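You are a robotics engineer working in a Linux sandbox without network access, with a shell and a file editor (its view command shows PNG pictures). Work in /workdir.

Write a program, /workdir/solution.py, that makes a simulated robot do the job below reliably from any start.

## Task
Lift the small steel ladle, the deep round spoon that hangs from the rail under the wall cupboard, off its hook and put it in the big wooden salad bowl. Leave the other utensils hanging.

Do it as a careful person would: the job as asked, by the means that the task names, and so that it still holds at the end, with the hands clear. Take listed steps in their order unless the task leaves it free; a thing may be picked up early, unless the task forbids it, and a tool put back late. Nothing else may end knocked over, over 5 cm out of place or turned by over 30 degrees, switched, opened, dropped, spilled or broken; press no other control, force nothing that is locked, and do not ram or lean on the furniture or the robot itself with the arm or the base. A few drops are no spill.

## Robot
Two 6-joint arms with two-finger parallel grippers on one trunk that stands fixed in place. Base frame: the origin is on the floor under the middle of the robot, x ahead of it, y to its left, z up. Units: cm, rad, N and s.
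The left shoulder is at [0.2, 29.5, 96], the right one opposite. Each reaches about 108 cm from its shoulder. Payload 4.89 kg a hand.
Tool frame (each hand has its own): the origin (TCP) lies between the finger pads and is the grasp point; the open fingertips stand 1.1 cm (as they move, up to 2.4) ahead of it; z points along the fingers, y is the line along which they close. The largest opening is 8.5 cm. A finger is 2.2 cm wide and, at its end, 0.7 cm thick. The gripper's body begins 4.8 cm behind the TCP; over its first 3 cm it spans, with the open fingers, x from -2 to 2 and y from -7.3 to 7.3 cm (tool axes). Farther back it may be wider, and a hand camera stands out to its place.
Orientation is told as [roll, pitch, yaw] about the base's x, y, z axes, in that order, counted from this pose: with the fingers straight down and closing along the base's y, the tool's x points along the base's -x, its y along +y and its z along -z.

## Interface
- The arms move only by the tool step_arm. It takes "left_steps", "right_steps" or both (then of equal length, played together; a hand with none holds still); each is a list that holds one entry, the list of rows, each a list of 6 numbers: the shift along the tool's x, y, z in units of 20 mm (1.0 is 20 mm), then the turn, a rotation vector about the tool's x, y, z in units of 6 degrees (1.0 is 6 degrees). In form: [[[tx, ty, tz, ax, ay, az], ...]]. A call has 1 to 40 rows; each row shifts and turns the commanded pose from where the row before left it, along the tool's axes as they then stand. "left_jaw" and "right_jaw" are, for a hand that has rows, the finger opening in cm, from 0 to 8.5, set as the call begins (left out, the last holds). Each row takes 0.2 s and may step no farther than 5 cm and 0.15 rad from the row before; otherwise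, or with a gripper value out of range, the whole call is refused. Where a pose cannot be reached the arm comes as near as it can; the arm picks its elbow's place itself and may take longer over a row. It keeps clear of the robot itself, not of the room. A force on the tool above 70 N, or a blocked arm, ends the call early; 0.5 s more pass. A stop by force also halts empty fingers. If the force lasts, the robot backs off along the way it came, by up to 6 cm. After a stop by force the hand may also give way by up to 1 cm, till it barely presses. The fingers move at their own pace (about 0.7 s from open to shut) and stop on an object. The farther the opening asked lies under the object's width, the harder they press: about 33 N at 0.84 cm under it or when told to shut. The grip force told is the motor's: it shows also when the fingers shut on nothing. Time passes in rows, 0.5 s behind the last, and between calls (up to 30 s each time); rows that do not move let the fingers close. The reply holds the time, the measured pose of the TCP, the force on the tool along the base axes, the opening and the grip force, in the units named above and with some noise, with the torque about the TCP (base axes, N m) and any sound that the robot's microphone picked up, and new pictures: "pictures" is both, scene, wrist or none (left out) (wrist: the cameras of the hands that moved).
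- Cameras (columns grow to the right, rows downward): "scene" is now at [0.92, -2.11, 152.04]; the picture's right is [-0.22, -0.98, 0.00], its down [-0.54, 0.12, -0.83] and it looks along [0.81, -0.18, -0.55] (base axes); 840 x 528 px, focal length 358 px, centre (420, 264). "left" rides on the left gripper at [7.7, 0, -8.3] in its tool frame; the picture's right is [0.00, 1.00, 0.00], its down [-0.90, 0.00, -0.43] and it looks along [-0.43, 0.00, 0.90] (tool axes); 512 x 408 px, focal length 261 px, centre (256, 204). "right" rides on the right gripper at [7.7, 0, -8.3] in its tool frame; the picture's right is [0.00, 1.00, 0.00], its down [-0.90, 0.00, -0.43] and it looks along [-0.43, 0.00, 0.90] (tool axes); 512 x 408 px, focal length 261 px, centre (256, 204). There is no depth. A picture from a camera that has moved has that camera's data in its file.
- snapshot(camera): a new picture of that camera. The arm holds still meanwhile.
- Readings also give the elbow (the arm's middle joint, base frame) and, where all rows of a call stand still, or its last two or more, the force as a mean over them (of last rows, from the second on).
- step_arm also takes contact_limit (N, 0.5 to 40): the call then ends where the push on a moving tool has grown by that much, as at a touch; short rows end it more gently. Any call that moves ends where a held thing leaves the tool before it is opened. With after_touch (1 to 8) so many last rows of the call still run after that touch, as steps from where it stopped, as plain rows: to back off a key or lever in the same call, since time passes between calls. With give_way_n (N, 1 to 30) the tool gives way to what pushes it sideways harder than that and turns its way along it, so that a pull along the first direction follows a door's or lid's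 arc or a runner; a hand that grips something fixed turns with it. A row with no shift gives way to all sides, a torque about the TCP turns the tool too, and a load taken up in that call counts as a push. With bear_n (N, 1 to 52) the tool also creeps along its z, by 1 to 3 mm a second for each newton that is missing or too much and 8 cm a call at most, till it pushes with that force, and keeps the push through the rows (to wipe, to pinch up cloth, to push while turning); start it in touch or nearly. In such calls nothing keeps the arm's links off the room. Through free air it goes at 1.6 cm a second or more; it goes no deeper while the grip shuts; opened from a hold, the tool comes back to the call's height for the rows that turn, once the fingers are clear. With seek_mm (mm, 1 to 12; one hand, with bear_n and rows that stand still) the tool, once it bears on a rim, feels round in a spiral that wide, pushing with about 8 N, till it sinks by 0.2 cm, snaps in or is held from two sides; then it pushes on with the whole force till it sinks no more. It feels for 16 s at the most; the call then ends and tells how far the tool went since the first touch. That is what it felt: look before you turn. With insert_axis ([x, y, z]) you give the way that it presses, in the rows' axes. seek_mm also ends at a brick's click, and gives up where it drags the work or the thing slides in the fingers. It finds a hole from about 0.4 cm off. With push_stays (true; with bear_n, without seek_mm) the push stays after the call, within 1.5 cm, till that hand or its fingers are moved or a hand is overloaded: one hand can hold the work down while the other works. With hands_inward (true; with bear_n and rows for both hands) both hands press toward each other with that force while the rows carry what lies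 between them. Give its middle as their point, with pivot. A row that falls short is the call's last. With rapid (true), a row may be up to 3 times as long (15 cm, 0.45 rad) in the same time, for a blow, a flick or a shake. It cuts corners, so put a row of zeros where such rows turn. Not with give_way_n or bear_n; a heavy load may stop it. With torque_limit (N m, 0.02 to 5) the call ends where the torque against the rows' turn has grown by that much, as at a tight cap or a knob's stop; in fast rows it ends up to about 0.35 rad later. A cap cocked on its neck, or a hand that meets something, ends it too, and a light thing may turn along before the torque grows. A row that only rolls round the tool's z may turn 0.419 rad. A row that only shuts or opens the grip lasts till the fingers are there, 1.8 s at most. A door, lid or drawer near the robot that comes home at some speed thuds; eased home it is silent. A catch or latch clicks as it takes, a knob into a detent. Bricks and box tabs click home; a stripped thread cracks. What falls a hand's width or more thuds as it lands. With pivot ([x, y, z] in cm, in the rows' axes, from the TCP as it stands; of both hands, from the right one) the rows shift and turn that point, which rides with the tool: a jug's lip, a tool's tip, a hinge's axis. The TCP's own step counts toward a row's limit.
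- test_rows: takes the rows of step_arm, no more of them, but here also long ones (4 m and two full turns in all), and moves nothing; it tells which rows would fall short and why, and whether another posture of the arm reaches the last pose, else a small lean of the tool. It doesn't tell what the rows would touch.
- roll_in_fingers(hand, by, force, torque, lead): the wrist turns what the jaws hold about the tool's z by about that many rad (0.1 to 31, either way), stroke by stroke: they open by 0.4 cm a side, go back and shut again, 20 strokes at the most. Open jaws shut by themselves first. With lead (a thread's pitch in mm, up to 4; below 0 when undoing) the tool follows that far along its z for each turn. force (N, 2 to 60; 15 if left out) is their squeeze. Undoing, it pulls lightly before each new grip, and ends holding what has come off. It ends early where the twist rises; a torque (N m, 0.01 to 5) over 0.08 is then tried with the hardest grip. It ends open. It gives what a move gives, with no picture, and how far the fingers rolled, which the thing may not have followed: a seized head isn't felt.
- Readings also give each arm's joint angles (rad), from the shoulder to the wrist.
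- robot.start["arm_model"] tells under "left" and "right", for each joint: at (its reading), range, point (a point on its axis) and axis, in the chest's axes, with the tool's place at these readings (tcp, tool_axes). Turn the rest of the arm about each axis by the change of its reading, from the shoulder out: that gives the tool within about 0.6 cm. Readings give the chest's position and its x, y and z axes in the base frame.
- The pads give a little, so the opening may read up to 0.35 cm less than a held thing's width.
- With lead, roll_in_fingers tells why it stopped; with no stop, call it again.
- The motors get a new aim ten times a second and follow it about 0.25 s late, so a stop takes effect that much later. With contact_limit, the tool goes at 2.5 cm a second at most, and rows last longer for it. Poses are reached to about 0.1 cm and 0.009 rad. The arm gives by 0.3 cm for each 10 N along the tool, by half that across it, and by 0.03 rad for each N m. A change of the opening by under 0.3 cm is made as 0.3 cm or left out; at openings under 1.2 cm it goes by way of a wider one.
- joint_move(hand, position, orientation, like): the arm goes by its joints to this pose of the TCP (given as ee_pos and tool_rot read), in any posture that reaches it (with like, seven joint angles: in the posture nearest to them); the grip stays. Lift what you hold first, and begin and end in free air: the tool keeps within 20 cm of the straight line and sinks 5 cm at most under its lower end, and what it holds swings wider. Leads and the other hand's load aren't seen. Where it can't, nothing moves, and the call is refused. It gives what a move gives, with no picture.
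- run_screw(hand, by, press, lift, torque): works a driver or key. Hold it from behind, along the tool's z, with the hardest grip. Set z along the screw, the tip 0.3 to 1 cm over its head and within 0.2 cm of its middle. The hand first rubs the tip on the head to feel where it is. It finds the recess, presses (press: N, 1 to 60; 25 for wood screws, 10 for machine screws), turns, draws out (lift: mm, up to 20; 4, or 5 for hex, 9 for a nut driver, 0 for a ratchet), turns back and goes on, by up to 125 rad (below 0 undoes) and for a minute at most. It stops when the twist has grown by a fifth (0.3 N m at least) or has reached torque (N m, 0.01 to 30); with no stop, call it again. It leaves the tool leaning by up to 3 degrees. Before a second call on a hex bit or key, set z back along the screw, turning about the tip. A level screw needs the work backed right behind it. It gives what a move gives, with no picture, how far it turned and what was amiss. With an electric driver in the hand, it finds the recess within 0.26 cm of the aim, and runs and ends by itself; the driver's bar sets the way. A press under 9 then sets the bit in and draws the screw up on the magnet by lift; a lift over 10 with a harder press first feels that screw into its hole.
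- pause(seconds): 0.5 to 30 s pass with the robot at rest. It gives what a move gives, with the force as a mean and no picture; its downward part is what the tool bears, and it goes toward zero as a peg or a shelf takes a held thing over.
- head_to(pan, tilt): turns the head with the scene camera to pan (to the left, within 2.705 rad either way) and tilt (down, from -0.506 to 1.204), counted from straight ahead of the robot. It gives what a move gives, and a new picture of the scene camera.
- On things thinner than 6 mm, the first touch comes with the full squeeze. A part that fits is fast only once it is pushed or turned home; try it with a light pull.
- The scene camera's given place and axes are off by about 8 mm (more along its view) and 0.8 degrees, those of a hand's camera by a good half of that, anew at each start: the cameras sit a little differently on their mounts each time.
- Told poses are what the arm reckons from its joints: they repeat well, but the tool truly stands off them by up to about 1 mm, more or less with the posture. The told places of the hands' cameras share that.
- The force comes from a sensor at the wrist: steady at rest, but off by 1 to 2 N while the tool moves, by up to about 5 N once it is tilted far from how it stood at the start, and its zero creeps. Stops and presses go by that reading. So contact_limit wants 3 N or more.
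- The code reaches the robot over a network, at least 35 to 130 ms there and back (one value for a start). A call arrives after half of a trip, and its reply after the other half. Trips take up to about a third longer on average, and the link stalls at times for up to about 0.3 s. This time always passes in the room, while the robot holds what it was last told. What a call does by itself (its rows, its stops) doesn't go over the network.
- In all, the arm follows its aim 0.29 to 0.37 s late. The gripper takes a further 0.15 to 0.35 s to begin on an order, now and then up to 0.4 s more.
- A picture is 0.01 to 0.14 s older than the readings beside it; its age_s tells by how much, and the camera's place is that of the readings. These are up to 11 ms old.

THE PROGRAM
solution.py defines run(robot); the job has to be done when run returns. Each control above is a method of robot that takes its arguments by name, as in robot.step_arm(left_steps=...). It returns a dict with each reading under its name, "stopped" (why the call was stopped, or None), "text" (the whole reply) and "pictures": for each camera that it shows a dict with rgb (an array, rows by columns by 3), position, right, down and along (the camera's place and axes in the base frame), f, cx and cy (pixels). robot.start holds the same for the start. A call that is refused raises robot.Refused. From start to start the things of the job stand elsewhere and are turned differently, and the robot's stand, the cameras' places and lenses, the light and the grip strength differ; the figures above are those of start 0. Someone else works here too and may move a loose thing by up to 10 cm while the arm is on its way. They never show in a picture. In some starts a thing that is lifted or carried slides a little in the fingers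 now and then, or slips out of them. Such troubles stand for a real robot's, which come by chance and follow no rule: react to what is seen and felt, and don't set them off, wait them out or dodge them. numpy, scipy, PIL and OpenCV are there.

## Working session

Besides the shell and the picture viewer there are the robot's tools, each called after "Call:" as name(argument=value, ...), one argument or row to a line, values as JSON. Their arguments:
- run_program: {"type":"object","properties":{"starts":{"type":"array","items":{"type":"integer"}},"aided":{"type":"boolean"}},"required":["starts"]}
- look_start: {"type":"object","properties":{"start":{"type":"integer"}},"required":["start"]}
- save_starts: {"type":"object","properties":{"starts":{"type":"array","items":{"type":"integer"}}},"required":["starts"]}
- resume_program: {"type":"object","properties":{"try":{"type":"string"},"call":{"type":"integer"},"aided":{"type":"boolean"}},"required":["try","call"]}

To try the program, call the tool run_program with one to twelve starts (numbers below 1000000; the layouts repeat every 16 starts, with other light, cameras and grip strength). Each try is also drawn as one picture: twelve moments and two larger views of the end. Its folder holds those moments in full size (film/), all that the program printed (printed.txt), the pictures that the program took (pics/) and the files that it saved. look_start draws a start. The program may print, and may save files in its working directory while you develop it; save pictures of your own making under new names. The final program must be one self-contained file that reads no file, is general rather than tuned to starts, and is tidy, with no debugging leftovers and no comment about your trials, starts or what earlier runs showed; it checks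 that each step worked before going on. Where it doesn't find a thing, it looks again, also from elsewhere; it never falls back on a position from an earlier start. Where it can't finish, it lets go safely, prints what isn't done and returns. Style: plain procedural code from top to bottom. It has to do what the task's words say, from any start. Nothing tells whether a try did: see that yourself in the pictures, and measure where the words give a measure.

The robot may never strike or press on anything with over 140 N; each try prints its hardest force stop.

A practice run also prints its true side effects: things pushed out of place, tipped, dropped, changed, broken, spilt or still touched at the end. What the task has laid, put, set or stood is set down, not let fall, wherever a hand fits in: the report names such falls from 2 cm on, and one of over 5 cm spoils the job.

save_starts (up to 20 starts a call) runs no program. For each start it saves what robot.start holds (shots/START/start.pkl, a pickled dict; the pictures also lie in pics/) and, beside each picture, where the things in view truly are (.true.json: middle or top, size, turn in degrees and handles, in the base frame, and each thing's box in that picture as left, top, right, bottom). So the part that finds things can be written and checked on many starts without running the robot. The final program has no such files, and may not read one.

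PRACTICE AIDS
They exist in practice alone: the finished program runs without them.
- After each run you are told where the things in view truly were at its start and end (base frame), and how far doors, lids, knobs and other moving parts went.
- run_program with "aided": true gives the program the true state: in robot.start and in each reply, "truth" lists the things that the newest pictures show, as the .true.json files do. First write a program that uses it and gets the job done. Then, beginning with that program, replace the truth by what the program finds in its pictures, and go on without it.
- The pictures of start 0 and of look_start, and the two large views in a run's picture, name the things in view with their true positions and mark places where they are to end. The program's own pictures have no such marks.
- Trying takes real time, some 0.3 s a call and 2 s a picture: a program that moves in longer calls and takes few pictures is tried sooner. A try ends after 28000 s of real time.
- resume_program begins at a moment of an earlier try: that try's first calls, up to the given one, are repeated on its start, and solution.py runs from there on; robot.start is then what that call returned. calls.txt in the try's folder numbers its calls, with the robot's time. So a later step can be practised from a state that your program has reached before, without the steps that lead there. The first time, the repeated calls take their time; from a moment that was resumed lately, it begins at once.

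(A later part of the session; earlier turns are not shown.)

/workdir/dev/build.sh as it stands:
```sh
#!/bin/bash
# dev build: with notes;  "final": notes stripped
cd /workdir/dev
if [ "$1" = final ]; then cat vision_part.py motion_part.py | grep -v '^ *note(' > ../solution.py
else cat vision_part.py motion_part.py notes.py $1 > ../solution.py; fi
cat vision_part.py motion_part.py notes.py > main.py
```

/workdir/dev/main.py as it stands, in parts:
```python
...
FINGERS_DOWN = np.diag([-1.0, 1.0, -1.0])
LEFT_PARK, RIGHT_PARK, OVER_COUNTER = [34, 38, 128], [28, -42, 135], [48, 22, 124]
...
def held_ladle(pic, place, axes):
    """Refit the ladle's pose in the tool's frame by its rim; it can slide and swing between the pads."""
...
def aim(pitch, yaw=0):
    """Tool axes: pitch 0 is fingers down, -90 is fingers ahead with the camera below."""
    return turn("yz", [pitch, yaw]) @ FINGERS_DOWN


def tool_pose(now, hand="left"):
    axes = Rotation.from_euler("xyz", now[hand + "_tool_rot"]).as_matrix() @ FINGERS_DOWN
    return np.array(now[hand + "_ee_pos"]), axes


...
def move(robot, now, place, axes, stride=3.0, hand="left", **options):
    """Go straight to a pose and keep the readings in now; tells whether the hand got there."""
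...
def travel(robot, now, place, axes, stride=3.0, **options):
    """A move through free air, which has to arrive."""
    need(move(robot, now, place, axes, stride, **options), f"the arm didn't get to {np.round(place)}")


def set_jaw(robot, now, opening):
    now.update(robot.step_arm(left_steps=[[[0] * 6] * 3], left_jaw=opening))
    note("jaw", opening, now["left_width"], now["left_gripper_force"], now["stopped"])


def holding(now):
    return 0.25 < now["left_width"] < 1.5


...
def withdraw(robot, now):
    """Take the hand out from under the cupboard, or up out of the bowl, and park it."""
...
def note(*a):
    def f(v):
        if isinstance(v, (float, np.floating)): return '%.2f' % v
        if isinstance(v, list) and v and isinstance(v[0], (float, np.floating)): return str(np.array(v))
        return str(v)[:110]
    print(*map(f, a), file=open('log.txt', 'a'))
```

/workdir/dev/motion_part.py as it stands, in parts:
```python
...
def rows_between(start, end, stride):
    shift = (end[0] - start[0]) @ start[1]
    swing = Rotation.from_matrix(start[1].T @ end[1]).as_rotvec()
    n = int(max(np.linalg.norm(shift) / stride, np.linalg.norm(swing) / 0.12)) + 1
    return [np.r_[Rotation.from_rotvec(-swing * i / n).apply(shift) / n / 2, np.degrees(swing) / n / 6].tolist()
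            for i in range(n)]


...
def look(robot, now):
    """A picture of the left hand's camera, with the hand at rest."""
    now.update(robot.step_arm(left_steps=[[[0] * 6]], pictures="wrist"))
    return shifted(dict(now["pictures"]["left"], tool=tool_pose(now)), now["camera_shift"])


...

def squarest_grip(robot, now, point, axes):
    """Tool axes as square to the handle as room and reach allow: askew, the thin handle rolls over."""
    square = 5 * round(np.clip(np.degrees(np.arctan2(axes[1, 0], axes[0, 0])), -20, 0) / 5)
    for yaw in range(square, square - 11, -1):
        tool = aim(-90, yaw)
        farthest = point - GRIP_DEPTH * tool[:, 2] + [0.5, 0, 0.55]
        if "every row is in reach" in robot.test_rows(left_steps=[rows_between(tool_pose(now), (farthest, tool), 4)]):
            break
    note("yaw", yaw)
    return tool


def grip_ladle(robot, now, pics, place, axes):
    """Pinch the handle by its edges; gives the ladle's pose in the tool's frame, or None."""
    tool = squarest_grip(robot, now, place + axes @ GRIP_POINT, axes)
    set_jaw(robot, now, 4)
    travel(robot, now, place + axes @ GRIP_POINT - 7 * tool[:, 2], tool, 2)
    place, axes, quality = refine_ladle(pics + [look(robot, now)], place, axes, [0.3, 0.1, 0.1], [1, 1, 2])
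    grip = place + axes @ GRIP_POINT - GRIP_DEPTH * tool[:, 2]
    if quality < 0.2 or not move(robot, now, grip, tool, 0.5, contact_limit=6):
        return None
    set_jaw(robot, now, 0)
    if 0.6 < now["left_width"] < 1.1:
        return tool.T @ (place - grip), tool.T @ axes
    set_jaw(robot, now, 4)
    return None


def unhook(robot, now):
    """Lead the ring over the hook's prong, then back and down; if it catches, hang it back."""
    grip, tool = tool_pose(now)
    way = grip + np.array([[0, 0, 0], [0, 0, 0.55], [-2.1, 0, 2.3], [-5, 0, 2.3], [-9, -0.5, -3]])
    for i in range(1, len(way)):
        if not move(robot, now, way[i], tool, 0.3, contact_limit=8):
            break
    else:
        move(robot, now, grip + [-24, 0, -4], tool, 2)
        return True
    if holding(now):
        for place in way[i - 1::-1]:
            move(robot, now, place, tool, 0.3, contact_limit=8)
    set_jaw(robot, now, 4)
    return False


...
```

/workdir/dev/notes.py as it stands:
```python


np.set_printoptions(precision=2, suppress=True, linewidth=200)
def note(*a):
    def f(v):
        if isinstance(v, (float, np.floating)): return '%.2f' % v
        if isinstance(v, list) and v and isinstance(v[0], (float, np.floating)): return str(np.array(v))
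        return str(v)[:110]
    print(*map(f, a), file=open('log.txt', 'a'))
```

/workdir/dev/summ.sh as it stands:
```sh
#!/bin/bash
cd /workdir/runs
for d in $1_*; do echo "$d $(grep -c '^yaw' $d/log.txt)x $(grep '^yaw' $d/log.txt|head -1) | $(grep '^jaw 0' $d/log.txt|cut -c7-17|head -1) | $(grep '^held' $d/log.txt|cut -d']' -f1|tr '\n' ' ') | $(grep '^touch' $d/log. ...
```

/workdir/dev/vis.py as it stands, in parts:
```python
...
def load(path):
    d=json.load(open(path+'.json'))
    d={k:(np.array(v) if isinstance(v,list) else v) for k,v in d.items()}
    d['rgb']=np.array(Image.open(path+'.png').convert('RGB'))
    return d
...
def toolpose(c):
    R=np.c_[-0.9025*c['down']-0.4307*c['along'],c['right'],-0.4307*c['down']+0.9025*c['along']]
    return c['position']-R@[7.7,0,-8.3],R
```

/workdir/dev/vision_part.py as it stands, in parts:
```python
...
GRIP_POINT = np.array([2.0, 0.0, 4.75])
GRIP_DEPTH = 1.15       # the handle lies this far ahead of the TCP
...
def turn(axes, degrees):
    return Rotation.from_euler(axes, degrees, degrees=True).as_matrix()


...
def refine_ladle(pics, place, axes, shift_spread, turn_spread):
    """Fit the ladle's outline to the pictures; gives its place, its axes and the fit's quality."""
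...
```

Call:
run_program(
  starts=[113,115,116,117,118,120,121,122,123,124,125,126],
)

```text
start 113: the program ran to its end; ended at 65 s after 29 calls; force stops 0; side effects: none; picture: runs/026_start113/film.png
truly, at the start (base frame, cm): small ladle middle [87.5, 0.2, 122.6], turned -90.0 degrees; wooden salad bowl middle [47.0, 9.0, 91.5], turned -90.0 degrees; paper towel box door middle [72.6, 11.9, 134.3], turned to 0.0 degrees (shut 0.0, open 100.0); first screen leaf middle [65.4, -9.0, 105.5], turned to 0.0 degrees (shut 0.0, open 165.0); paper towel middle [76.7, 11.5, 129.7], its own corners [[78.7, 19.0, 127.7], [78.4, 4.0, 127.7], [73.4, 4.0, 130.1], [73.4, 19.0, 130.1]], 74% lying open
truly, at the end (base frame, cm): small ladle middle [49.7, 9.1, 91.7], turned -90.0 degrees; wooden salad bowl middle [47.0, 9.0, 91.5], turned -90.0 degrees
truly, parts that move: paper towel box door turns from 0 (shut) to 100 (open) degrees: 0 at the start, 0 to 0 on the way, 0 at the end; first screen leaf turns from 0 (shut) to 165 (open) degrees: 0 at the start, 0 to 0 on the way, 0 at the end; ninth rack link turns from 0 (shut) to 85 (open) degrees: -0 at the start, -0 to -0 on the way, -0 at the end; eighth rack link turns from 0 (shut) to 85 (open) degrees: -0 at the start, -0 to -0 on the way, -0 at the end; silicone tipped tongs arm turns from 0 (shut) to 12 (open) degrees: -0 at the start, -0 to -0 on the way, -0 at the end; seventh rack link turns from 0 (shut) to 85 (open) degrees: 0 at the start, 0 to 0 on the way, 0 at the end; sixth rack link turns from 0 (shut) to 85 (open) degrees: -0 at the start, -0 to -0 on the way, -0 at the end; second screen leaf turns from 0 (shut) to 85 (open) degrees: 0 at the start, 0 to 0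 on the way, 0 at the end
Done: the ladle lies in the bowl.

start 115: the program ran to its end; ended at 65 s after 29 calls; force stops 0; side effects: none; picture: runs/026_start115/film.png
truly, at the start (base frame, cm): small ladle middle [92.5, 0.2, 122.6], turned -90.0 degrees; wooden salad bowl middle [51.2, 9.0, 91.5], turned -90.0 degrees; paper towel box door middle [77.6, 11.9, 134.3], turned to 0.0 degrees (shut 0.0, open 100.0); first screen leaf middle [70.4, -9.0, 105.5], turned to 0.0 degrees (shut 0.0, open 165.0)
truly, at the end (base frame, cm): small ladle middle [54.0, 8.9, 91.7], turned -92.0 degrees; wooden salad bowl middle [51.2, 9.0, 91.5], turned -90.0 degrees
truly, parts that move: paper towel box door turns from 0 (shut) to 100 (open) degrees: 0 at the start, 0 to 0 on the way, 0 at the end; first screen leaf turns from 0 (shut) to 165 (open) degrees: 0 at the start, 0 to 0 on the way, 0 at the end; ninth rack link turns from 0 (shut) to 85 (open) degrees: -0 at the start, -0 to -0 on the way, -0 at the end; eighth rack link turns from 0 (shut) to 85 (open) degrees: -0 at the start, -0 to -0 on the way, -0 at the end; seventh rack link turns from 0 (shut) to 85 (open) degrees: 0 at the start, 0 to 0 on the way, 0 at the end; second screen leaf turns from 0 (shut) to 85 (open) degrees: 0 at the start, 0 to 0 on the way, 0 at the end; silicone tipped tongs arm turns from 0 (shut) to 12 (open) degrees: -0 at the start, -0 to -0 on the way, -0 at the end; third screen leaf turns from 0 (shut) to 165 (open) degrees: -0 at the start, -0 to -0 on the way, -0 at the end
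Done: the ladle lies in the bowl.

start 116: the program ran to its end; ended at 68 s after 29 calls; force stops 0; side effects: none; picture: runs/026_start116/film.png
truly, at the start (base frame, cm): small ladle middle [92.5, -4.8, 122.6], turned -90.0 degrees; wooden salad bowl middle [51.0, 4.0, 91.5], turned -90.0 degrees; paper towel box door middle [77.6, 6.9, 134.3], turned to 0.0 degrees (shut 0.0, open 100.0); first screen leaf middle [70.4, -14.0, 105.5], turned to 0.0 degrees (shut 0.0, open 165.0)
truly, at the end (base frame, cm): small ladle middle [53.4, 4.0, 91.5], turned -90.0 degrees; wooden salad bowl middle [51.0, 4.0, 91.5], turned -90.0 degrees
truly, parts that move: paper towel box door turns from 0 (shut) to 100 (open) degrees: 0 at the start, 0 to 0 on the way, 0 at the end; first screen leaf turns from 0 (shut) to 165 (open) degrees: 0 at the start, 0 to 0 on the way, 0 at the end; ninth rack link turns from 0 (shut) to 85 (open) degrees: -0 at the start, -0 to -0 on the way, -0 at the end; eighth rack link turns from 0 (shut) to 85 (open) degrees: -0 at the start, -0 to -0 on the way, -0 at the end; seventh rack link turns from 0 (shut) to 85 (open) degrees: 0 at the start, 0 to 0 on the way, 0 at the end; sixth rack link turns from 0 (shut) to 85 (open) degrees: -0 at the start, -0 to -0 on the way, -0 at the end; second screen leaf turns from 0 (shut) to 85 (open) degrees: 0 at the start, 0 to 0 on the way, 0 at the end; silicone tipped tongs arm turns from 0 (shut) to 12 (open) degrees: -0 at the start, -0 to -0 on the way, -0 at the end
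Done: the ladle lies in the bowl.

start 117: the program ran to its end; ended at 66 s after 29 calls; force stops 0; side effects: none; picture: runs/026_start117/film.png
truly, at the start (base frame, cm): small ladle middle [92.5, 0.2, 122.6], turned -90.0 degrees; wooden salad bowl middle [51.3, 9.0, 91.5], turned -90.0 degrees; paper towel box door middle [77.6, 11.9, 134.3], turned to 0.0 degrees (shut 0.0, open 100.0)
truly, at the end (base frame, cm): small ladle middle [53.9, 8.8, 91.6], turned -90.0 degrees; wooden salad bowl middle [51.3, 9.0, 91.5], turned -90.0 degrees
truly, parts that move: paper towel box door turns from 0 (shut) to 100 (open) degrees: 0 at the start, 0 to 0 on the way, 0 at the end; first screen leaf turns from 0 (shut) to 165 (open) degrees: 0 at the start, 0 to 0 on the way, 0 at the end; ninth rack link turns from 0 (shut) to 85 (open) degrees: -0 at the start, -0 to -0 on the way, -0 at the end; eighth rack link turns from 0 (shut) to 85 (open) degrees: -0 at the start, -0 to -0 on the way, -0 at the end; seventh rack link turns from 0 (shut) to 85 (open) degrees: 0 at the start, 0 to 0 on the way, 0 at the end; second screen leaf turns from 0 (shut) to 85 (open) degrees: 0 at the start, 0 to 0 on the way, 0 at the end; silicone tipped tongs arm turns from 0 (shut) to 12 (open) degrees: -0 at the start, -0 to -0 on the way, -0 at the end; third screen leaf turns from 0 (shut) to 165 (open) degrees: -0 at the start, -0 to -0 on the way, -0 at the end
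Done: the ladle lies in the bowl.

start 118: the program ran to its end; ended at 64 s after 29 calls; force stops 0; side effects: none; picture: runs/026_start118/film.png
truly, at the start (base frame, cm): small ladle middle [87.5, 0.2, 122.6], turned -90.0 degrees; wooden salad bowl middle [46.2, 9.0, 91.5], turned -90.0 degrees; first screen leaf middle [65.4, -9.0, 105.5], turned to 0.0 degrees (shut 0.0, open 165.0); paper towel box door middle [72.6, 11.9, 134.3], turned to 0.0 degrees (shut 0.0, open 100.0); paper towel middle [76.7, 11.5, 129.7], its own corners [[78.7, 19.0, 127.7], [78.4, 4.0, 127.7], [73.4, 4.0, 130.1], [73.4, 19.0, 130.1]], 74% lying open
truly, at the end (base frame, cm): small ladle middle [49.2, 8.8, 91.9], turned -90.0 degrees; wooden salad bowl middle [46.2, 9.0, 91.5], turned -90.0 degrees
truly, parts that move: first screen leaf turns from 0 (shut) to 165 (open) degrees: 0 at the start, 0 to 0 on the way, 0 at the end; paper towel box door turns from 0 (shut) to 100 (open) degrees: 0 at the start, 0 to 0 on the way, 0 at the end; ninth rack link turns from 0 (shut) to 85 (open) degrees: -0 at the start, -0 to -0 on the way, -0 at the end; eighth rack link turns from 0 (shut) to 85 (open) degrees: -0 at the start, -0 to -0 on the way, -0 at the end; silicone tipped tongs arm turns from 0 (shut) to 12 (open) degrees: -0 at the start, -0 to -0 on the way, -0 at the end; seventh rack link turns from 0 (shut) to 85 (open) degrees: 0 at the start, 0 to 0 on the way, 0 at the end; sixth rack link turns from 0 (shut) to 85 (open) degrees: -0 at the start, -0 to -0 on the way, -0 at the end; fifth rack link turns from 0 (shut) to 85 (open) degrees: -0 at the start, -0 to -0 on the way, -0 at the end
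Done: the ladle lies in the bowl.

start 120: the program ran to its end; ended at 64 s after 29 calls; force stops 0; side effects: none; picture: runs/026_start120/film.png
truly, at the start (base frame, cm): small ladle middle [92.5, 0.2, 122.6], turned -90.0 degrees; wooden salad bowl middle [51.3, 12.5, 91.5], turned -176.0 degrees; paper towel box door middle [77.6, 11.9, 134.3], turned to 0.0 degrees (shut 0.0, open 100.0); first screen leaf middle [70.4, -9.0, 105.5], turned to 0.0 degrees (shut 0.0, open 165.0)
truly, at the end (base frame, cm): small ladle middle [54.0, 12.4, 91.7], turned -91.0 degrees; wooden salad bowl middle [51.3, 12.5, 91.5], turned -176.0 degrees
truly, parts that move: paper towel box door turns from 0 (shut) to 100 (open) degrees: 0 at the start, 0 to 0 on the way, 0 at the end; first screen leaf turns from 0 (shut) to 165 (open) degrees: 0 at the start, 0 to 0 on the way, 0 at the end; ninth rack link turns from 0 (shut) to 85 (open) degrees: -0 at the start, -0 to -0 on the way, -0 at the end; eighth rack link turns from 0 (shut) to 85 (open) degrees: -0 at the start, -0 to -0 on the way, -0 at the end; seventh rack link turns from 0 (shut) to 85 (open) degrees: 0 at the start, 0 to 0 on the way, 0 at the end; second screen leaf turns from 0 (shut) to 85 (open) degrees: 0 at the start, 0 to 0 on the way, 0 at the end; silicone tipped tongs arm turns from 0 (shut) to 12 (open) degrees: -0 at the start, -0 to -0 on the way, -0 at the end; third screen leaf turns from 0 (shut) to 165 (open) degrees: -0 at the start, -0 to -0 on the way, -0 at the end
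Done: the ladle lies in the bowl.

start 121: the program ran to its end; ended at 66 s after 29 calls; force stops 0; side effects: none; picture: runs/026_start121/film.png
truly, at the start (base frame, cm): small ladle middle [92.5, -4.8, 122.6], turned -90.0 degrees; wooden salad bowl middle [52.1, 7.0, 91.5], turned 101.0 degrees; paper towel box door middle [77.6, 6.9, 134.3], turned to 0.0 degrees (shut 0.0, open 100.0); first screen leaf middle [70.4, -14.0, 105.5], turned to 0.0 degrees (shut 0.0, open 165.0)
truly, at the end (base frame, cm): small ladle middle [54.7, 7.1, 91.6], turned -89.0 degrees; wooden salad bowl middle [52.1, 7.0, 91.5], turned 101.0 degrees
truly, parts that move: paper towel box door turns from 0 (shut) to 100 (open) degrees: 0 at the start, 0 to 0 on the way, 0 at the end; first screen leaf turns from 0 (shut) to 165 (open) degrees: 0 at the start, 0 to 0 on the way, 0 at the end; ninth rack link turns from 0 (shut) to 85 (open) degrees: -0 at the start, -0 to -0 on the way, -0 at the end; eighth rack link turns from 0 (shut) to 85 (open) degrees: -0 at the start, -0 to -0 on the way, -0 at the end; seventh rack link turns from 0 (shut) to 85 (open) degrees: 0 at the start, 0 to 0 on the way, 0 at the end; sixth rack link turns from 0 (shut) to 85 (open) degrees: -0 at the start, -0 to -0 on the way, -0 at the end; second screen leaf turns from 0 (shut) to 85 (open) degrees: 0 at the start, 0 to 0 on the way, 0 at the end; silicone tipped tongs arm turns from 0 (shut) to 12 (open) degrees: -0 at the start, -0 to -0 on the way, -0 at the end
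Done: the ladle lies in the bowl.

start 122: the program ran to its end; ended at 66 s after 29 calls; force stops 0; side effects: none; picture: runs/026_start122/film.png
truly, at the start (base frame, cm): small ladle middle [92.5, 5.2, 122.6], turned -90.0 degrees; wooden salad bowl middle [51.6, 14.0, 91.5], turned -90.0 degrees; paper towel box door middle [77.6, 17.0, 134.3], turned to 0.0 degrees (shut 0.0, open 100.0); paper towel middle [81.7, 16.5, 129.7], its own corners [[83.7, 24.0, 127.7], [83.4, 9.0, 127.7], [78.4, 9.0, 130.1], [78.4, 24.0, 130.1]], 74% lying open
truly, at the end (base frame, cm): small ladle middle [54.3, 13.9, 91.6], turned -90.0 degrees; wooden salad bowl middle [51.6, 14.0, 91.5], turned -90.0 degrees
truly, parts that move: paper towel box door turns from 0 (shut) to 100 (open) degrees: 0 at the start, 0 to 0 on the way, 0 at the end; first screen leaf turns from 0 (shut) to 165 (open) degrees: 0 at the start, 0 to 0 on the way, 0 at the end; ninth rack link turns from 0 (shut) to 85 (open) degrees: -0 at the start, -0 to -0 on the way, -0 at the end; second screen leaf turns from 0 (shut) to 85 (open) degrees: 0 at the start, 0 to 0 on the way, 0 at the end; silicone tipped tongs arm turns from 0 (shut) to 12 (open) degrees: -0 at the start, -0 to -0 on the way, -0 at the end; third screen leaf turns from 0 (shut) to 165 (open) degrees: -0 at the start, -0 to -0 on the way, -0 at the end; eighth rack link turns from 0 (shut) to 85 (open) degrees: -0 at the start, -0 to -0 on the way, -0 at the end; seventh rack link turns from 0 (shut) to 85 (open) degrees: 0 at the start, 0 to 0 on the way, 0 at the end
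Done: the ladle lies in the bowl.

start 123: the program ran to its end; ended at 65 s after 29 calls; force stops 0; side effects: none; picture: runs/026_start123/film.png
truly, at the start (base frame, cm): small ladle middle [92.5, 0.2, 122.6], turned -90.0 degrees; wooden salad bowl middle [50.7, 9.7, 91.5], turned -81.0 degrees; paper towel box door middle [77.6, 11.9, 134.3], turned to 0.0 degrees (shut 0.0, open 100.0)
truly, at the end (base frame, cm): small ladle middle [53.5, 9.6, 91.7], turned -90.0 degrees; wooden salad bowl middle [50.7, 9.7, 91.5], turned -81.0 degrees
truly, parts that move: paper towel box door turns from 0 (shut) to 100 (open) degrees: 0 at the start, 0 to 0 on the way, 0 at the end; first screen leaf turns from 0 (shut) to 165 (open) degrees: 0 at the start, 0 to 0 on the way, 0 at the end; ninth rack link turns from 0 (shut) to 85 (open) degrees: -0 at the start, -0 to -0 on the way, -0 at the end; eighth rack link turns from 0 (shut) to 85 (open) degrees: -0 at the start, -0 to -0 on the way, -0 at the end; seventh rack link turns from 0 (shut) to 85 (open) degrees: 0 at the start, 0 to 0 on the way, 0 at the end; second screen leaf turns from 0 (shut) to 85 (open) degrees: 0 at the start, 0 to 0 on the way, 0 at the end; silicone tipped tongs arm turns from 0 (shut) to 12 (open) degrees: -0 at the start, -0 to -0 on the way, -0 at the end; third screen leaf turns from 0 (shut) to 165 (open) degrees: -0 at the start, -0 to -0 on the way, -0 at the end
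Done: the ladle lies in the bowl.

start 124: the program ran to its end; ended at 64 s after 29 calls; force stops 0; side effects: none; picture: runs/026_start124/film.png
truly, at the start (base frame, cm): small ladle middle [92.5, 0.2, 122.6], turned -90.0 degrees; wooden salad bowl middle [51.0, 11.7, 91.5], turned 95.0 degrees; paper towel box door middle [77.6, 11.9, 134.3], turned to 0.0 degrees (shut 0.0, open 100.0); first screen leaf middle [70.4, -9.0, 105.5], turned to 0.0 degrees (shut 0.0, open 165.0)
truly, at the end (base frame, cm): small ladle middle [53.9, 11.6, 91.8], turned -88.0 degrees; wooden salad bowl middle [51.0, 11.7, 91.5], turned 95.0 degrees
truly, parts that move: paper towel box door turns from 0 (shut) to 100 (open) degrees: 0 at the start, 0 to 0 on the way, 0 at the end; first screen leaf turns from 0 (shut) to 165 (open) degrees: 0 at the start, 0 to 0 on the way, 0 at the end; ninth rack link turns from 0 (shut) to 85 (open) degrees: -0 at the start, -0 to -0 on the way, -0 at the end; eighth rack link turns from 0 (shut) to 85 (open) degrees: -0 at the start, -0 to -0 on the way, -0 at the end; seventh rack link turns from 0 (shut) to 85 (open) degrees: 0 at the start, 0 to 0 on the way, 0 at the end; second screen leaf turns from 0 (shut) to 85 (open) degrees: 0 at the start, 0 to 0 on the way, 0 at the end; silicone tipped tongs arm turns from 0 (shut) to 12 (open) degrees: -0 at the start, -0 to -0 on the way, -0 at the end; third screen leaf turns from 0 (shut) to 165 (open) degrees: -0 at the start, -0 to -0 on the way, -0 at the end
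Done: the ladle lies in the bowl.

start 125: the program ran to its end; ended at 64 s after 29 calls; force stops 0; side effects: none; picture: runs/026_start125/film.png
truly, at the start (base frame, cm): small ladle middle [87.5, -4.8, 122.6], turned -90.0 degrees; wooden salad bowl middle [45.0, 2.8, 91.5], turned -177.0 degrees; paper towel box door middle [72.6, 6.9, 134.3], turned to 0.0 degrees (shut 0.0, open 100.0); paper towel middle [76.7, 6.5, 129.7], its own corners [[78.7, 14.0, 127.7], [78.4, -1.0, 127.7], [73.4, -1.0, 130.1], [73.4, 14.0, 130.1]], 74% lying open; first screen leaf middle [65.4, -14.0, 105.5], turned to 0.0 degrees (shut 0.0, open 165.0)
truly, at the end (base frame, cm): small ladle middle [48.0, 2.7, 91.9], turned -90.0 degrees; wooden salad bowl middle [45.0, 2.8, 91.5], turned -177.0 degrees
truly, parts that move: paper towel box door turns from 0 (shut) to 100 (open) degrees: 0 at the start, 0 to 0 on the way, 0 at the end; first screen leaf turns from 0 (shut) to 165 (open) degrees: 0 at the start, 0 to 0 on the way, 0 at the end; ninth rack link turns from 0 (shut) to 85 (open) degrees: -0 at the start, -0 to -0 on the way, -0 at the end; eighth rack link turns from 0 (shut) to 85 (open) degrees: -0 at the start, -0 to -0 on the way, -0 at the end; seventh rack link turns from 0 (shut) to 85 (open) degrees: 0 at the start, 0 to 0 on the way, 0 at the end; sixth rack link turns from 0 (shut) to 85 (open) degrees: -0 at the start, -0 to -0 on the way, -0 at the end; fifth rack link turns from 0 (shut) to 85 (open) degrees: -0 at the start, -0 to -0 on the way, -0 at the end; silicone tipped tongs arm turns from 0 (shut) to 12 (open) degrees: -0 at the start, -0 to -0 on the way, -0 at the end
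Done: the ladle lies in the bowl.

start 126: the program ran to its end; ended at 67 s after 29 calls; force stops 0; side effects: none; picture: runs/026_start126/film.png
truly, at the start (base frame, cm): small ladle middle [87.5, 0.2, 122.6], turned -90.0 degrees; wooden salad bowl middle [44.7, 9.0, 91.5], turned -90.0 degrees; paper towel box door middle [72.6, 12.0, 134.3], turned to 0.0 degrees (shut 0.0, open 100.0); first screen leaf middle [65.4, -9.0, 105.5], turned to 0.0 degrees (shut 0.0, open 165.0); paper towel middle [76.7, 11.5, 129.7], its own corners [[78.7, 19.0, 127.7], [78.4, 4.0, 127.7], [73.4, 4.0, 130.1], [73.4, 19.0, 130.1]], 74% lying open
truly, at the end (base frame, cm): small ladle middle [47.3, 9.1, 91.6], turned -90.0 degrees; wooden salad bowl middle [44.7, 9.0, 91.5], turned -90.0 degrees
truly, parts that move: paper towel box door turns from 0 (shut) to 100 (open) degrees: 0 at the start, 0 to 0 on the way, 0 at the end; first screen leaf turns from 0 (shut) to 165 (open) degrees: 0 at the start, 0 to 0 on the way, 0 at the end; ninth rack link turns from 0 (shut) to 85 (open) degrees: -0 at the start, -0 to -0 on the way, -0 at the end; eighth rack link turns from 0 (shut) to 85 (open) degrees: -0 at the start, -0 to -0 on the way, -0 at the end; silicone tipped tongs arm turns from 0 (shut) to 12 (open) degrees: -0 at the start, -0 to -0 on the way, -0 at the end; seventh rack link turns from 0 (shut) to 85 (open) degrees: 0 at the start, 0 to 0 on the way, 0 at the end; sixth rack link turns from 0 (shut) to 85 (open) degrees: -0 at the start, -0 to -0 on the way, -0 at the end; fifth rack link turns from 0 (shut) to 85 (open) degrees: -0 at the start, -0 to -0 on the way, -0 at the end
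Done: the ladle lies in the bowl.
```

```bash
cd /workdir/dev; ./summ.sh 026
```

```text
026_start113 1x yaw 0 | 0.76 25.20  | held 0.38 [ 0.04  0.1  -0.13  0.87  3.83  | touch [ 0.12 -0.06  0.12]  0
026_start115 1x yaw 0 | 0.76 24.90  | held 0.39 [ 0.28  0.07 -0.18 -2.22 -0.47  | touch [ 0.07 -0.01 -0.23]  0
026_start116 1x yaw 0 | 0.75 22.20  | held 0.41 [-0.21  0.    0.04  1.    1.86  | touch [-0.17  0.06 -0.49]  0
026_start117 1x yaw 0 | 0.76 30.10  | held 0.46 [-0.04 -0.    0.01  1.71  1.42  | touch [ 0.1  -0.02 -0.37]  0
026_start118 1x yaw 0 | 0.76 28.10  | held 0.48 [ 0.15  0.01 -0.13  1.56 -0.36  | touch [ 0.03 -0.09 -0.01]  0
026_start120 1x yaw 0 | 0.76 29.60  | held 0.42 [-0.03 -0.04 -0.04  1.36 -0.13  | touch [ 0.12 -0.18 -0.33]  0
026_start121 1x yaw 0 | 0.76 30.90  | held 0.39 [ 0.01 -0.02  0.11  1.03  2.01  | touch [-0.03  0.07  0.08]  0
026_start122 1x yaw 0 | 0.76 28.70  | held 0.37 [-0.04 -0.02 -0.16  1.64 -0.72  | touch [ 0.05 -0.03 -0.31]  0
026_start123 1x yaw 0 | 0.76 36.90  | held 0.51 [-0.06  0.05 -0.05  1.    1.27  | touch [0.08 0.02 0.09]  0
026_start124 1x yaw 0 | 0.77 32.60  | held 0.40 [ 0.25 -0.04 -0.17  3.54 -1.26  | touch [-0.11  0.09  0.1 ]  0
026_start125 1x yaw 0 | 0.78 28.10  | held 0.53 [ 0.06 -0.01 -0.22  1.19  1.22  | touch [ 0.08 -0.11 -0.04]  0
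026_start126 1x yaw 0 | 0.75 41.50  | held 0.44 [-0.02 -0.03 -0.06  0.77 -0.46  | touch [-0.01  0.02 -0.12]  0
```

```bash
cd /workdir/runs; for d in 0{08,09,10,12,17,19,20,22,23}_start*; do n=${d##*start}; l=$((n%16)); if [ $l = 0 -o $l = 2 -o $l = 7 ]; then echo "$d L$l $(grep '^jaw 0' $d/log.txt|cut -c7-17|tail -1) $(grep '^touch' $d/log.txt|tail -1) lost=$(grep -c 'left the tool' $d/log.txt) $(grep -B1 '^touch' $d/log.txt | tail -2| head -1 | cut -c10-130)"; fi; done
```

```text
009_start23 L7 0.75 28.10  touch [-0.15  0.08 -0.04] lost=0  [58.82  8.24 88.47] [58.67  8.32 90.43] [ 2.3  2.1 -1.4] 0.75 27.70 stopped in row 33 (left hand): the force on the tool
010_start2002 L2 0.76 29.70  touch [ 0.03 -0.12  0.29] lost=0  [58.23 13.31 88.13] [58.26 13.19 90.42] [-1.1 -0.3  1.2] 0.76 29.70 stopped in row 32 (left hand): the force on the tool
012_start32 L0 0.77 24.60  touch [0.03 0.09 1.75] lost=1  [56.35  4.62 87.75] [56.38  4.71 92.  ] [-0.7 -0.3 -1.7] 0.00 17.10 stopped in row 27 (left hand): the held thing left t
012_start48 L0 0.77 40.80  touch [-0.1   0.08 -0.12] lost=0  [56.36  4.4  87.96] [56.26  4.48 90.34] [-1.8  0.2 -0.8] 0.77 40.70 stopped in row 33 (left hand): the force on the tool
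012_start50 L2 0.76 30.50  touch [-0.07 -0.07  0.59] lost=1  [57.32 13.09 88.6 ] [57.25 13.02 91.69] [0.4 2.  0. ] 0.00 21.70 stopped in row 30 (left hand): the held thing left the 
012_start64 L0 0.77 22.30  touch [-0.01 -0.07 -0.03] lost=0  [55.91  4.14 88.1 ] [55.9   4.07 90.57] [ 1.   1.5 -0.3] 0.77 22.50 stopped in row 33 (left hand): the force on the tool
012_start66 L2 0.76 30.90  touch [-0.05 -0.08  2.16] lost=1  [57.69 13.12 87.93] [57.64 13.04 92.59] [ 0.6 -1.2  0.8] 0.00 23.70 stopped in row 25 (left hand): the held thing left t
012_start80 L0 0.74 34.60  touch [ 0.01 -0.09 -0.09] lost=0  [56.01  4.34 87.92] [56.02  4.25 90.33] [ 0.8 -1.3 -0.6] 0.74 35.30 stopped in row 33 (left hand): the force on the tool
012_start82 L2 0.77 23.40  touch [0.11 0.04 0.05] lost=0  [57.94 13.21 87.62] [58.05 13.25 90.17] [ 1.  -1.8  0.8] 0.77 24.20 stopped in row 33 (left hand): the force on the tool
017_start23 L7 0.75 27.60  touch [0.05 0.16 1.83] lost=1  [58.88  8.86 87.64] [58.93  9.02 91.97] [1.  1.2 1.3] 0.00 19.40 stopped in row 28 (left hand): the held thing left the 
019_start2 L2 0.77 44.70  touch [-0.13 -0.08 -0.1 ] lost=0  [58.04 13.88 87.65] [57.91 13.8  90.05] [ 1.1 -0.2 -0.5] 0.73 45.10 stopped in row 33 (left hand): the force on the tool
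019_start7 L7 0.77 39.80  touch [-0.   -0.05  0.23] lost=0  [59.2   8.18 87.64] [59.2   8.13 90.37] [-1.6 -0.8 -1. ] 0.77 40.10 stopped in row 33 (left hand): the force on the tool
020_start0 L0 0.77 32.50  touch [-0.2  -0.12 -0.17] lost=0  [55.96  3.65 88.  ] [55.76  3.53 90.33] [-0.2  0.8 -1.1] 0.77 33.10 stopped in row 34 (left hand): the force on the tool
022_start2 L2 0.77 45.00  touch [0.04 0.08 0.04] lost=0  [57.8  13.35 87.96] [57.84 13.43 90.5 ] [ 1.4 -0.4  0.1] 0.77 44.80 stopped in row 32 (left hand): the force on the tool
023_start16 L0 0.76 32.20  touch [-0.04 -0.05  0.04] lost=0  [55.86  4.38 88.02] [55.82  4.33 90.56] [ 0.3 -0.6 -2.1] 0.76 31.70 stopped in row 32 (left hand): the force on the tool
023_start23 L7 0.75 28.10  touch [0.   0.01 2.03] lost=1  [58.97  8.66 87.83] [58.97  8.67 92.36] [ 0.3  0.3 -0.1] 0.00 19.40 stopped in row 26 (left hand): the held thing left t
```

```bash
cd /workdir/dev; cat > desc3.py <<'E'

def run(robot):
    now = dict(robot.start, camera_shift=np.zeros(3))
    p,R=tool_pose(now)
    def show():
        q,Q=tool_pose(now)
        print('%.0fs'%now['time'],q,'w%.2f'%now['left_width'],now['left_contact_force'],(now['stopped'] or '')[:70])
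    move(robot,now,p+[0,0,8],R,3)
    for x in (53,57.7):
        move(robot,now,[x,-7,110],R,3)
        move(robot,now,[x,-7,102],R,2)
        move(robot,now,[x,-7,87],R,0.4,contact_limit=3); show()
        if not holding(now): break
        move(robot,now,[x,-7,110],R,2)
    if holding(now):
        move(robot,now,p+[0,0,8],R,3); move(robot,now,p,R,2)
        move(robot,now,[57.69,13.12,87.93],R,0.4,contact_limit=3); show()
    robot.head_to(pan=2.5,tilt=-0.4)
E
./build.sh desc3.py
```

```text
(no output)
```

Call:
resume_program(
  try="012_start66",
  call=32,
)

```text
start 66: the program ran to its end; ended at 88 s after 13 calls; force stops 0; side effects: ladle is still touched; picture: runs/027_start66/film.png
truly, at the start (base frame, cm): small ladle middle [97.5, -4.8, 122.6], turned -90.0 degrees; wooden salad bowl middle [56.2, 12.9, 91.5], turned -87.0 degrees
truly, at the end (base frame, cm): small ladle middle [59.2, 11.1, 93.2], turned -44.0 degrees; wooden salad bowl middle [56.2, 12.9, 91.5], turned -87.0 degrees; ninth rack link middle [73.1, 23.5, 86.4], turned to -0.0 degrees (shut 0.0, open 85.0); eighth rack link middle [73.1, 26.8, 86.4], turned to -0.0 degrees (shut 0.0, open 85.0); seventh rack link middle [73.1, 30.1, 86.4], turned to 0.0 degrees (shut 0.0, open 85.0); sixth rack link middle [73.1, 33.4, 86.4], turned to -0.0 degrees (shut 0.0, open 85.0); fifth rack link middle [73.1, 36.8, 86.4], turned to -0.0 degrees (shut 0.0, open 85.0); drinking glass middle [87.5, 12.9, 92.0], turned -90.0 degrees; fourth rack link middle [73.1, 40.1, 86.4], turned to 0.0 degrees (shut 0.0, open 85.0); third rack link middle [73.1, 43.4, 86.4], turned to 0.0 degrees (shut 0.0, open 85.0); first screen leaf middle [75.4, -14.0, 105.5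], turned to 0.0 degrees (shut 0.0, open 165.0); steel spoon rest middle [88.0, -3.8, 86.6], turned -82.0 degrees; second rack link middle [73.1, 46.7, 86.4], turned to -0.0 degrees (shut 0.0, open 85.0); first rack link middle [73.1, 50.0, 86.4], turned to -0.0 degrees (shut 0.0, open 85.0); roll-up drying rack middle [73.1, 53.4, 86.4], turned -90.0 degrees; steel washing-up basin middle [76.2, 46.8, 73.2], turned -90.0 degrees
truly, parts that move: ninth rack link turns from 0 (shut) to 85 (open) degrees: -0 at the start, -0 to -0 on the way, -0 at the end; eighth rack link turns from 0 (shut) to 85 (open) degrees: -0 at the start, -0 to -0 on the way, -0 at the end; seventh rack link turns from 0 (shut) to 85 (open) degrees: 0 at the start, 0 to 0 on the way, 0 at the end; sixth rack link turns from 0 (shut) to 85 (open) degrees: -0 at the start, -0 to -0 on the way, -0 at the end; first screen leaf turns from 0 (shut) to 165 (open) degrees: 0 at the start, 0 to 0 on the way, 0 at the end; fifth rack link turns from 0 (shut) to 85 (open) degrees: -0 at the start, -0 to -0 on the way, -0 at the end; fourth rack link turns from 0 (shut) to 85 (open) degrees: 0 at the start, 0 to 0 on the way, 0 at the end; third rack link turns from 0 (shut) to 85 (open) degrees: 0 at the start, 0 to 0 on the way, 0 at the end
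61s [53.03 -7.06 89.62] w0.76 [0.6, -1.3, -0.3] stopped in row 33 (left hand): the force on the tool changed by as muc
72s [57.68 -7.05 92.74] w0.76 [-0.1, -2.9, 0.4] stopped in row 26 (left hand): the force on the tool changed by as muc
85s [57.64 13.02 92.61] w0.43 [0.5, -1.6, -0.5] stopped in row 27 (left hand): the force on the tool changed by as muc
```

```bash
cd /workdir/dev; cat > desc4.py <<'E'

def run(robot):
    now = dict(robot.start, camera_shift=np.zeros(3))
    travel(robot, now, RIGHT_PARK, FINGERS_DOWN, hand="right")
    withdraw(robot, now)
    R=aim(-24)
    set_jaw(robot,now,0.8)
    def show():
        q,Q=tool_pose(now)
        print('%.0fs'%now['time'],q,now['left_contact_force'],np.round(now['left_joint angles'],2),(now['stopped'] or '')[:40])
    for y,x in ((13,57.7),(13,57.7),(13,55),(13,59),(-7,57.7),(-7,53)):
        move(robot,now,[x,y,110],R,3)
        move(robot,now,[x,y,102.4],R,2)
        move(robot,now,[x,y,90.6],R,0.4,contact_limit=2.5); show()
        move(robot,now,[x,y,110],R,2)
    robot.head_to(pan=2.5,tilt=-0.4)
E
./build.sh desc4.py; cat kin.py | head -40
```

```text
import pickle, numpy as np
from scipy.spatial.transform import Rotation as Rot
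from scipy.optimize import least_squares
np.set_printoptions(precision=2,suppress=True,linewidth=160)
S=pickle.load(open('/workdir/shots/0/start.pkl','rb'))
R0=np.diag([-1.,1,-1])
def ori(roll,pitch,yaw): return Rot.from_euler('xyz',[roll,pitch,yaw],degrees=True).as_matrix()@R0
def fk(hand,q):
    m=S['arm_model'][hand]; R=np.eye(3); t=np.zeros(3); pts=[]; axs=[]
    for i in range(7):
        p=np.array(m['point'][i]); a=np.array(m['axis'][i])
        pts.append(R@p+t+[0,0,96]); axs.append(R@a)
        if i==2: continue
        Ri=Rot.from_rotvec(a/np.linalg.norm(a)*(q[i]-m['at'][i])).as_matrix()
        t=t+R@(p-Ri@p); R=R@Ri
    return R@np.array(m['tcp'])+t+[0,0,96], R@np.array(m['tool_axes']).T, np.array(pts), np.array(axs)
def ik(hand,p,R,q0):
    m=S['arm_model'][hand]; idx=[0,1,3,4,5,6]; rg=np.array(m['range'])[idx]
    def res(x):
        q=np.zeros(7); q[idx]=x
        a,b,_,_=fk(hand,q); return np.r_[a-p,30*Rot.from_matrix(R.T@b).as_rotvec()]
    r=least_squares(res,np.clip(np.array(q0)[idx],rg[:,0]+1e-3,rg[:,1]-1e-3),bounds=(rg[:,0],rg[:,1]))
    q=np.zeros(7); q[idx]=r.x
    return q,np.linalg.norm(r.fun)
if __name__=='__main__':
    for hand in ['left','right']:
      for x0,y0 in [(97.5,-4.8),(92.5,-4.8),(92.5,5.2),(87.5,0.2)]:
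        for pitch,yaw in [(-90,0),(-90,-10),(-90,-20),(-80,-10),(-70,-10),(-80,0),(-70,0)]:
            if hand=='right': yaw=-yaw
            q0=[0.5,0.8,0,1,2.0,1.57,0]
            q,e=ik(hand,np.array([x0+1,y0,124]),ori(0,pitch,yaw),q0)
            _,_,P,_=fk(hand,q)
            print(hand,x0,y0,pitch,yaw,'err %.2f'%e,q,'w1 rel',P[4]-[x0,y0,0],'elbow',P[3])
```

Call:
resume_program(
  try="012_start66",
  call=1,
)

```text
start 66: the program ran to its end; ended at 86 s after 28 calls; force stops 0; side effects: none; picture: runs/028_start66/film.png
truly, at the start (base frame, cm): small ladle middle [97.5, -4.8, 122.6], turned -90.0 degrees; wooden salad bowl middle [56.2, 12.9, 91.5], turned -87.0 degrees
truly, at the end (base frame, cm): wooden salad bowl middle [56.2, 13.0, 91.5], turned -87.0 degrees; first screen leaf middle [75.4, -14.0, 105.5], turned to 0.0 degrees (shut 0.0, open 165.0); left pan support middle [72.5, -29.2, 92.1], turned -90.0 degrees; second screen leaf middle [90.6, -14.1, 105.5], turned to 0.0 degrees (shut 0.0, open 85.0); steel spoon rest middle [88.0, -3.8, 86.6], turned -82.0 degrees; ninth rack link middle [73.1, 23.5, 86.4], turned to -0.0 degrees (shut 0.0, open 85.0); drinking glass middle [87.5, 12.9, 92.0], turned -90.0 degrees
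truly, parts that move: ninth rack link turns from 0 (shut) to 85 (open) degrees: -0 at the start, -0 to -0 on the way, -0 at the end; eighth rack link turns from 0 (shut) to 85 (open) degrees: -0 at the start, -0 to -0 on the way, -0 at the end; first screen leaf turns from 0 (shut) to 165 (open) degrees: 0 at the start, 0 to 0 on the way, 0 at the end; seventh rack link turns from 0 (shut) to 85 (open) degrees: 0 at the start, 0 to 0 on the way, 0 at the end; sixth rack link turns from 0 (shut) to 85 (open) degrees: -0 at the start, -0 to -0 on the way, -0 at the end; paper towel box door turns from 0 (shut) to 100 (open) degrees: 0 at the start, 0 to 0 on the way, 0 at the end; fifth rack link turns from 0 (shut) to 85 (open) degrees: -0 at the start, -0 to -0 on the way, -0 at the end; fourth rack link turns from 0 (shut) to 85 (open) degrees: 0 at the start, 0 to 0 on the way, 0 at the end
20s [57.81 12.98 90.65] [0.8, -1.0, 0.9] [0.34 0.3  0.   2.06 2.76 1.71 0.31] 
32s [57.66 12.99 90.57] [0.7, -0.6, 0.9] [0.34 0.29 0.   2.07 2.76 1.7  0.31] 
43s [55.04 12.99 92.33] [0.6, -0.6, 1.1] [0.36 0.22 0.   2.11 2.72 1.72 0.33] stopped in row 28 (left hand): the force
55s [58.93 13.03 90.5 ] [0.7, -1.1, 1.3] [0.33 0.32 0.   2.04 2.75 1.71 0.3 ] 
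69s [57.7  -7.03 91.22] [0.1, -2.0, 0.5] [0.65 0.53 0.   1.66 2.53 1.82 0.62] stopped in row 30 (left hand): the force
81s [52.95 -7.02 90.6 ] [0.3, -1.2, 0.9] [0.7  0.48 0.   1.75 2.56 1.84 0.65]
```

```bash
cd /workdir/dev; cat > t8.py <<'E'
from vis import *
import main as M, glob
N=[]
M.note=lambda *a:N.append(a)
def wl(f):
    c=load(f[:-4]); c['tool']=toolpose(c); return c
F=sorted(glob.glob('../runs/018_start66/pics/*left.png'))
print([f[-12:] for f in F])
ims=[]
ax=M.aim(-90,-7).T; pl=np.array([0,0,1.15])-ax@M.GRIP_POINT
for f in F[-12:]:
    c=wl(f); M.held_ladle(c,pl,ax); print(f[-12:],c['tool'][0],'%.2f'%N[-1][1],N[-1][2]); ims.append(c['rgb'])
Image.fromarray(np.vstack([np.hstack([ims[i] for i in r]) for r in ((0,4,5),(6,8,11))])).resize((1152,612)).save('z.png')
E
./build.sh; python t8.py
```

```text
['045_left.png', '047_left.png', '050_left.png', '052_left.png', '054_left.png', '057_left.png', '059_left.png', '062_left.png', '064_left.png', '066_left.png', '069_left.png', '071_left.png']
045_left.png [57.68 13.17 97.98] 0.45 [-0.2  -0.12  0.44 -0.27 -0.66]
047_left.png [57.71 13.09 96.1 ] 0.38 [-0.35 -0.17  0.62 -2.08 -1.14]
050_left.png [57.7  13.16 95.13] 0.43 [-0.16 -0.07  0.36  0.2  -0.83]
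052_left.png [57.7  13.04 94.54] 0.46 [-0.16 -0.07  0.38  0.23 -0.87]
054_left.png [57.71 13.1  94.15] 0.44 [-0.15 -0.07  0.37  0.25 -1.06]
057_left.png [57.74 13.11 93.54] 0.42 [-0.15 -0.02  0.44  0.28 -3.05]
059_left.png [57.74 13.1  93.03] 0.47 [-0.16 -0.06  0.38  0.16 -0.93]
062_left.png [57.67 13.13 92.61] 0.45 [-0.16 -0.07  0.41  0.1  -1.3 ]
064_left.png [57.71 13.1  92.06] 0.46 [-0.18 -0.08  0.33 -0.37 -1.25]
066_left.png [57.7  13.09 91.63] 0.47 [-0.18 -0.07  0.33 -0.36 -1.2 ]
069_left.png [57.73 13.1  91.06] 0.48 [-0.15 -0.07  0.38  0.28 -1.34]
071_left.png [57.73 13.11 90.67] 0.50 [-0.21 -0.08  0.31 -0.51 -1.58]
```

View /workdir/dev/z.png

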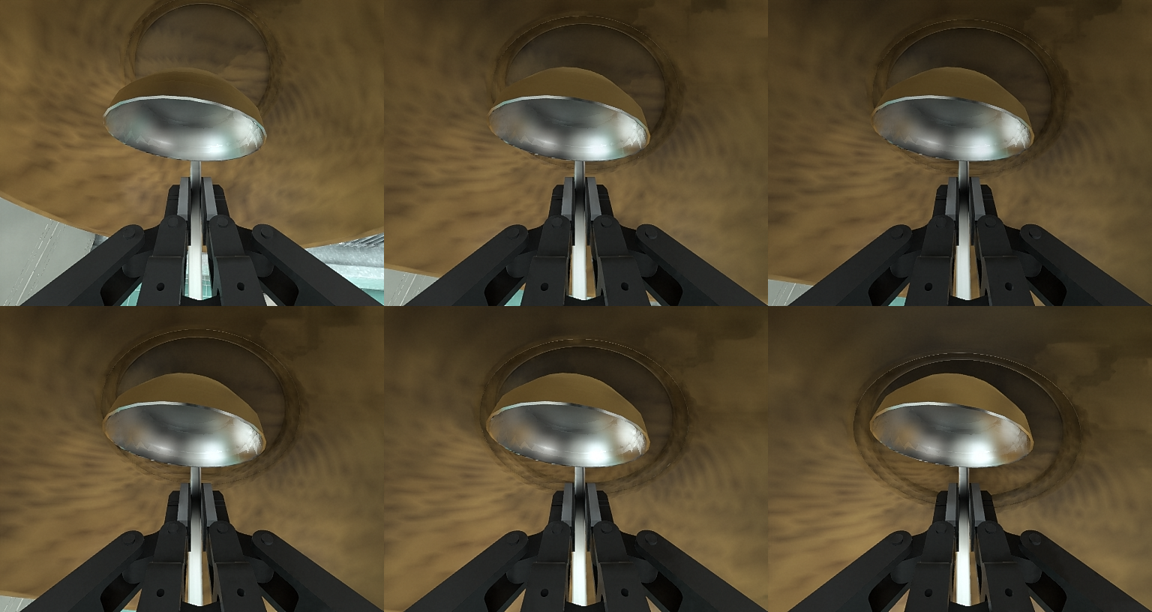

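```bash
cd /workdir/dev; cp motion_part.py motion_part_v2.py; cp vision_part.py vision_part_v2.py; python - <<'E'
s=open('motion_part.py').read()
a=s.index('def squarest_grip'); b=s.index('def unhook')
s=s[:a]+'''def squarest_grip(robot, now, point, axes):
    """Tool axes as square to the handle as room and reach allow, and the degrees that they are askew."""
    square = 5 * round(np.clip(np.degrees(np.arctan2(axes[1, 0], axes[0, 0])), -20, 0) / 5)
    for skew in range(0, -11, -1):
        tool = aim(-90, square + skew)
        rows = rows_between(tool_pose(now), (point - GRIP_DEPTH * tool[:, 2] + [0.5, 0, 0.55], tool), 4)
        if "every row is in reach" in robot.test_rows(left_steps=[rows]):
            break
    note("yaw", square, skew)
    return tool, skew


def pinch(robot, now):
    """Shut the fingers; tells whether they are as far apart as the handle is wide."""
    set_jaw(robot, now, 0)
    return 0.6 < now["left_width"] < 1.1


def grip_ladle(robot, now, pics, place, axes):
    """Pinch the handle by its edges; gives the ladle's pose in the tool's frame, or None."""
    tool, skew = squarest_grip(robot, now, place + axes @ GRIP_POINT, axes)
    set_jaw(robot, now, 4)
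    travel(robot, now, place + axes @ GRIP_POINT - 7 * tool[:, 2], tool, 2)
    place, axes, quality = refine_ladle(pics + [look(robot, now)], place, axes, [0.3, 0.1, 0.1], [1, 1, 2])
    grip = place + axes @ GRIP_POINT - GRIP_DEPTH * tool[:, 2]
    if quality < 0.2 or not move(robot, now, grip, tool, 0.5, contact_limit=6):
        return None
    if skew < -3 and pinch(robot, now):
        # Pinched askew, the thin handle can roll over: turn it on its hook to face the hand.
        twist = turn("z", skew)
        move(robot, now, grip, twist @ tool, contact_limit=6)
        set_jaw(robot, now, 1.6)
        move(robot, now, grip, tool, contact_limit=6)
        place, axes = grip + twist @ (place - grip), twist @ axes
    if pinch(robot, now):
        return tool.T @ (place - grip), tool.T @ axes
    set_jaw(robot, now, 4)
    return None


'''+s[b:]
open('motion_part.py','w').write(s)
E
./build.sh
```

```text
(no output)
```

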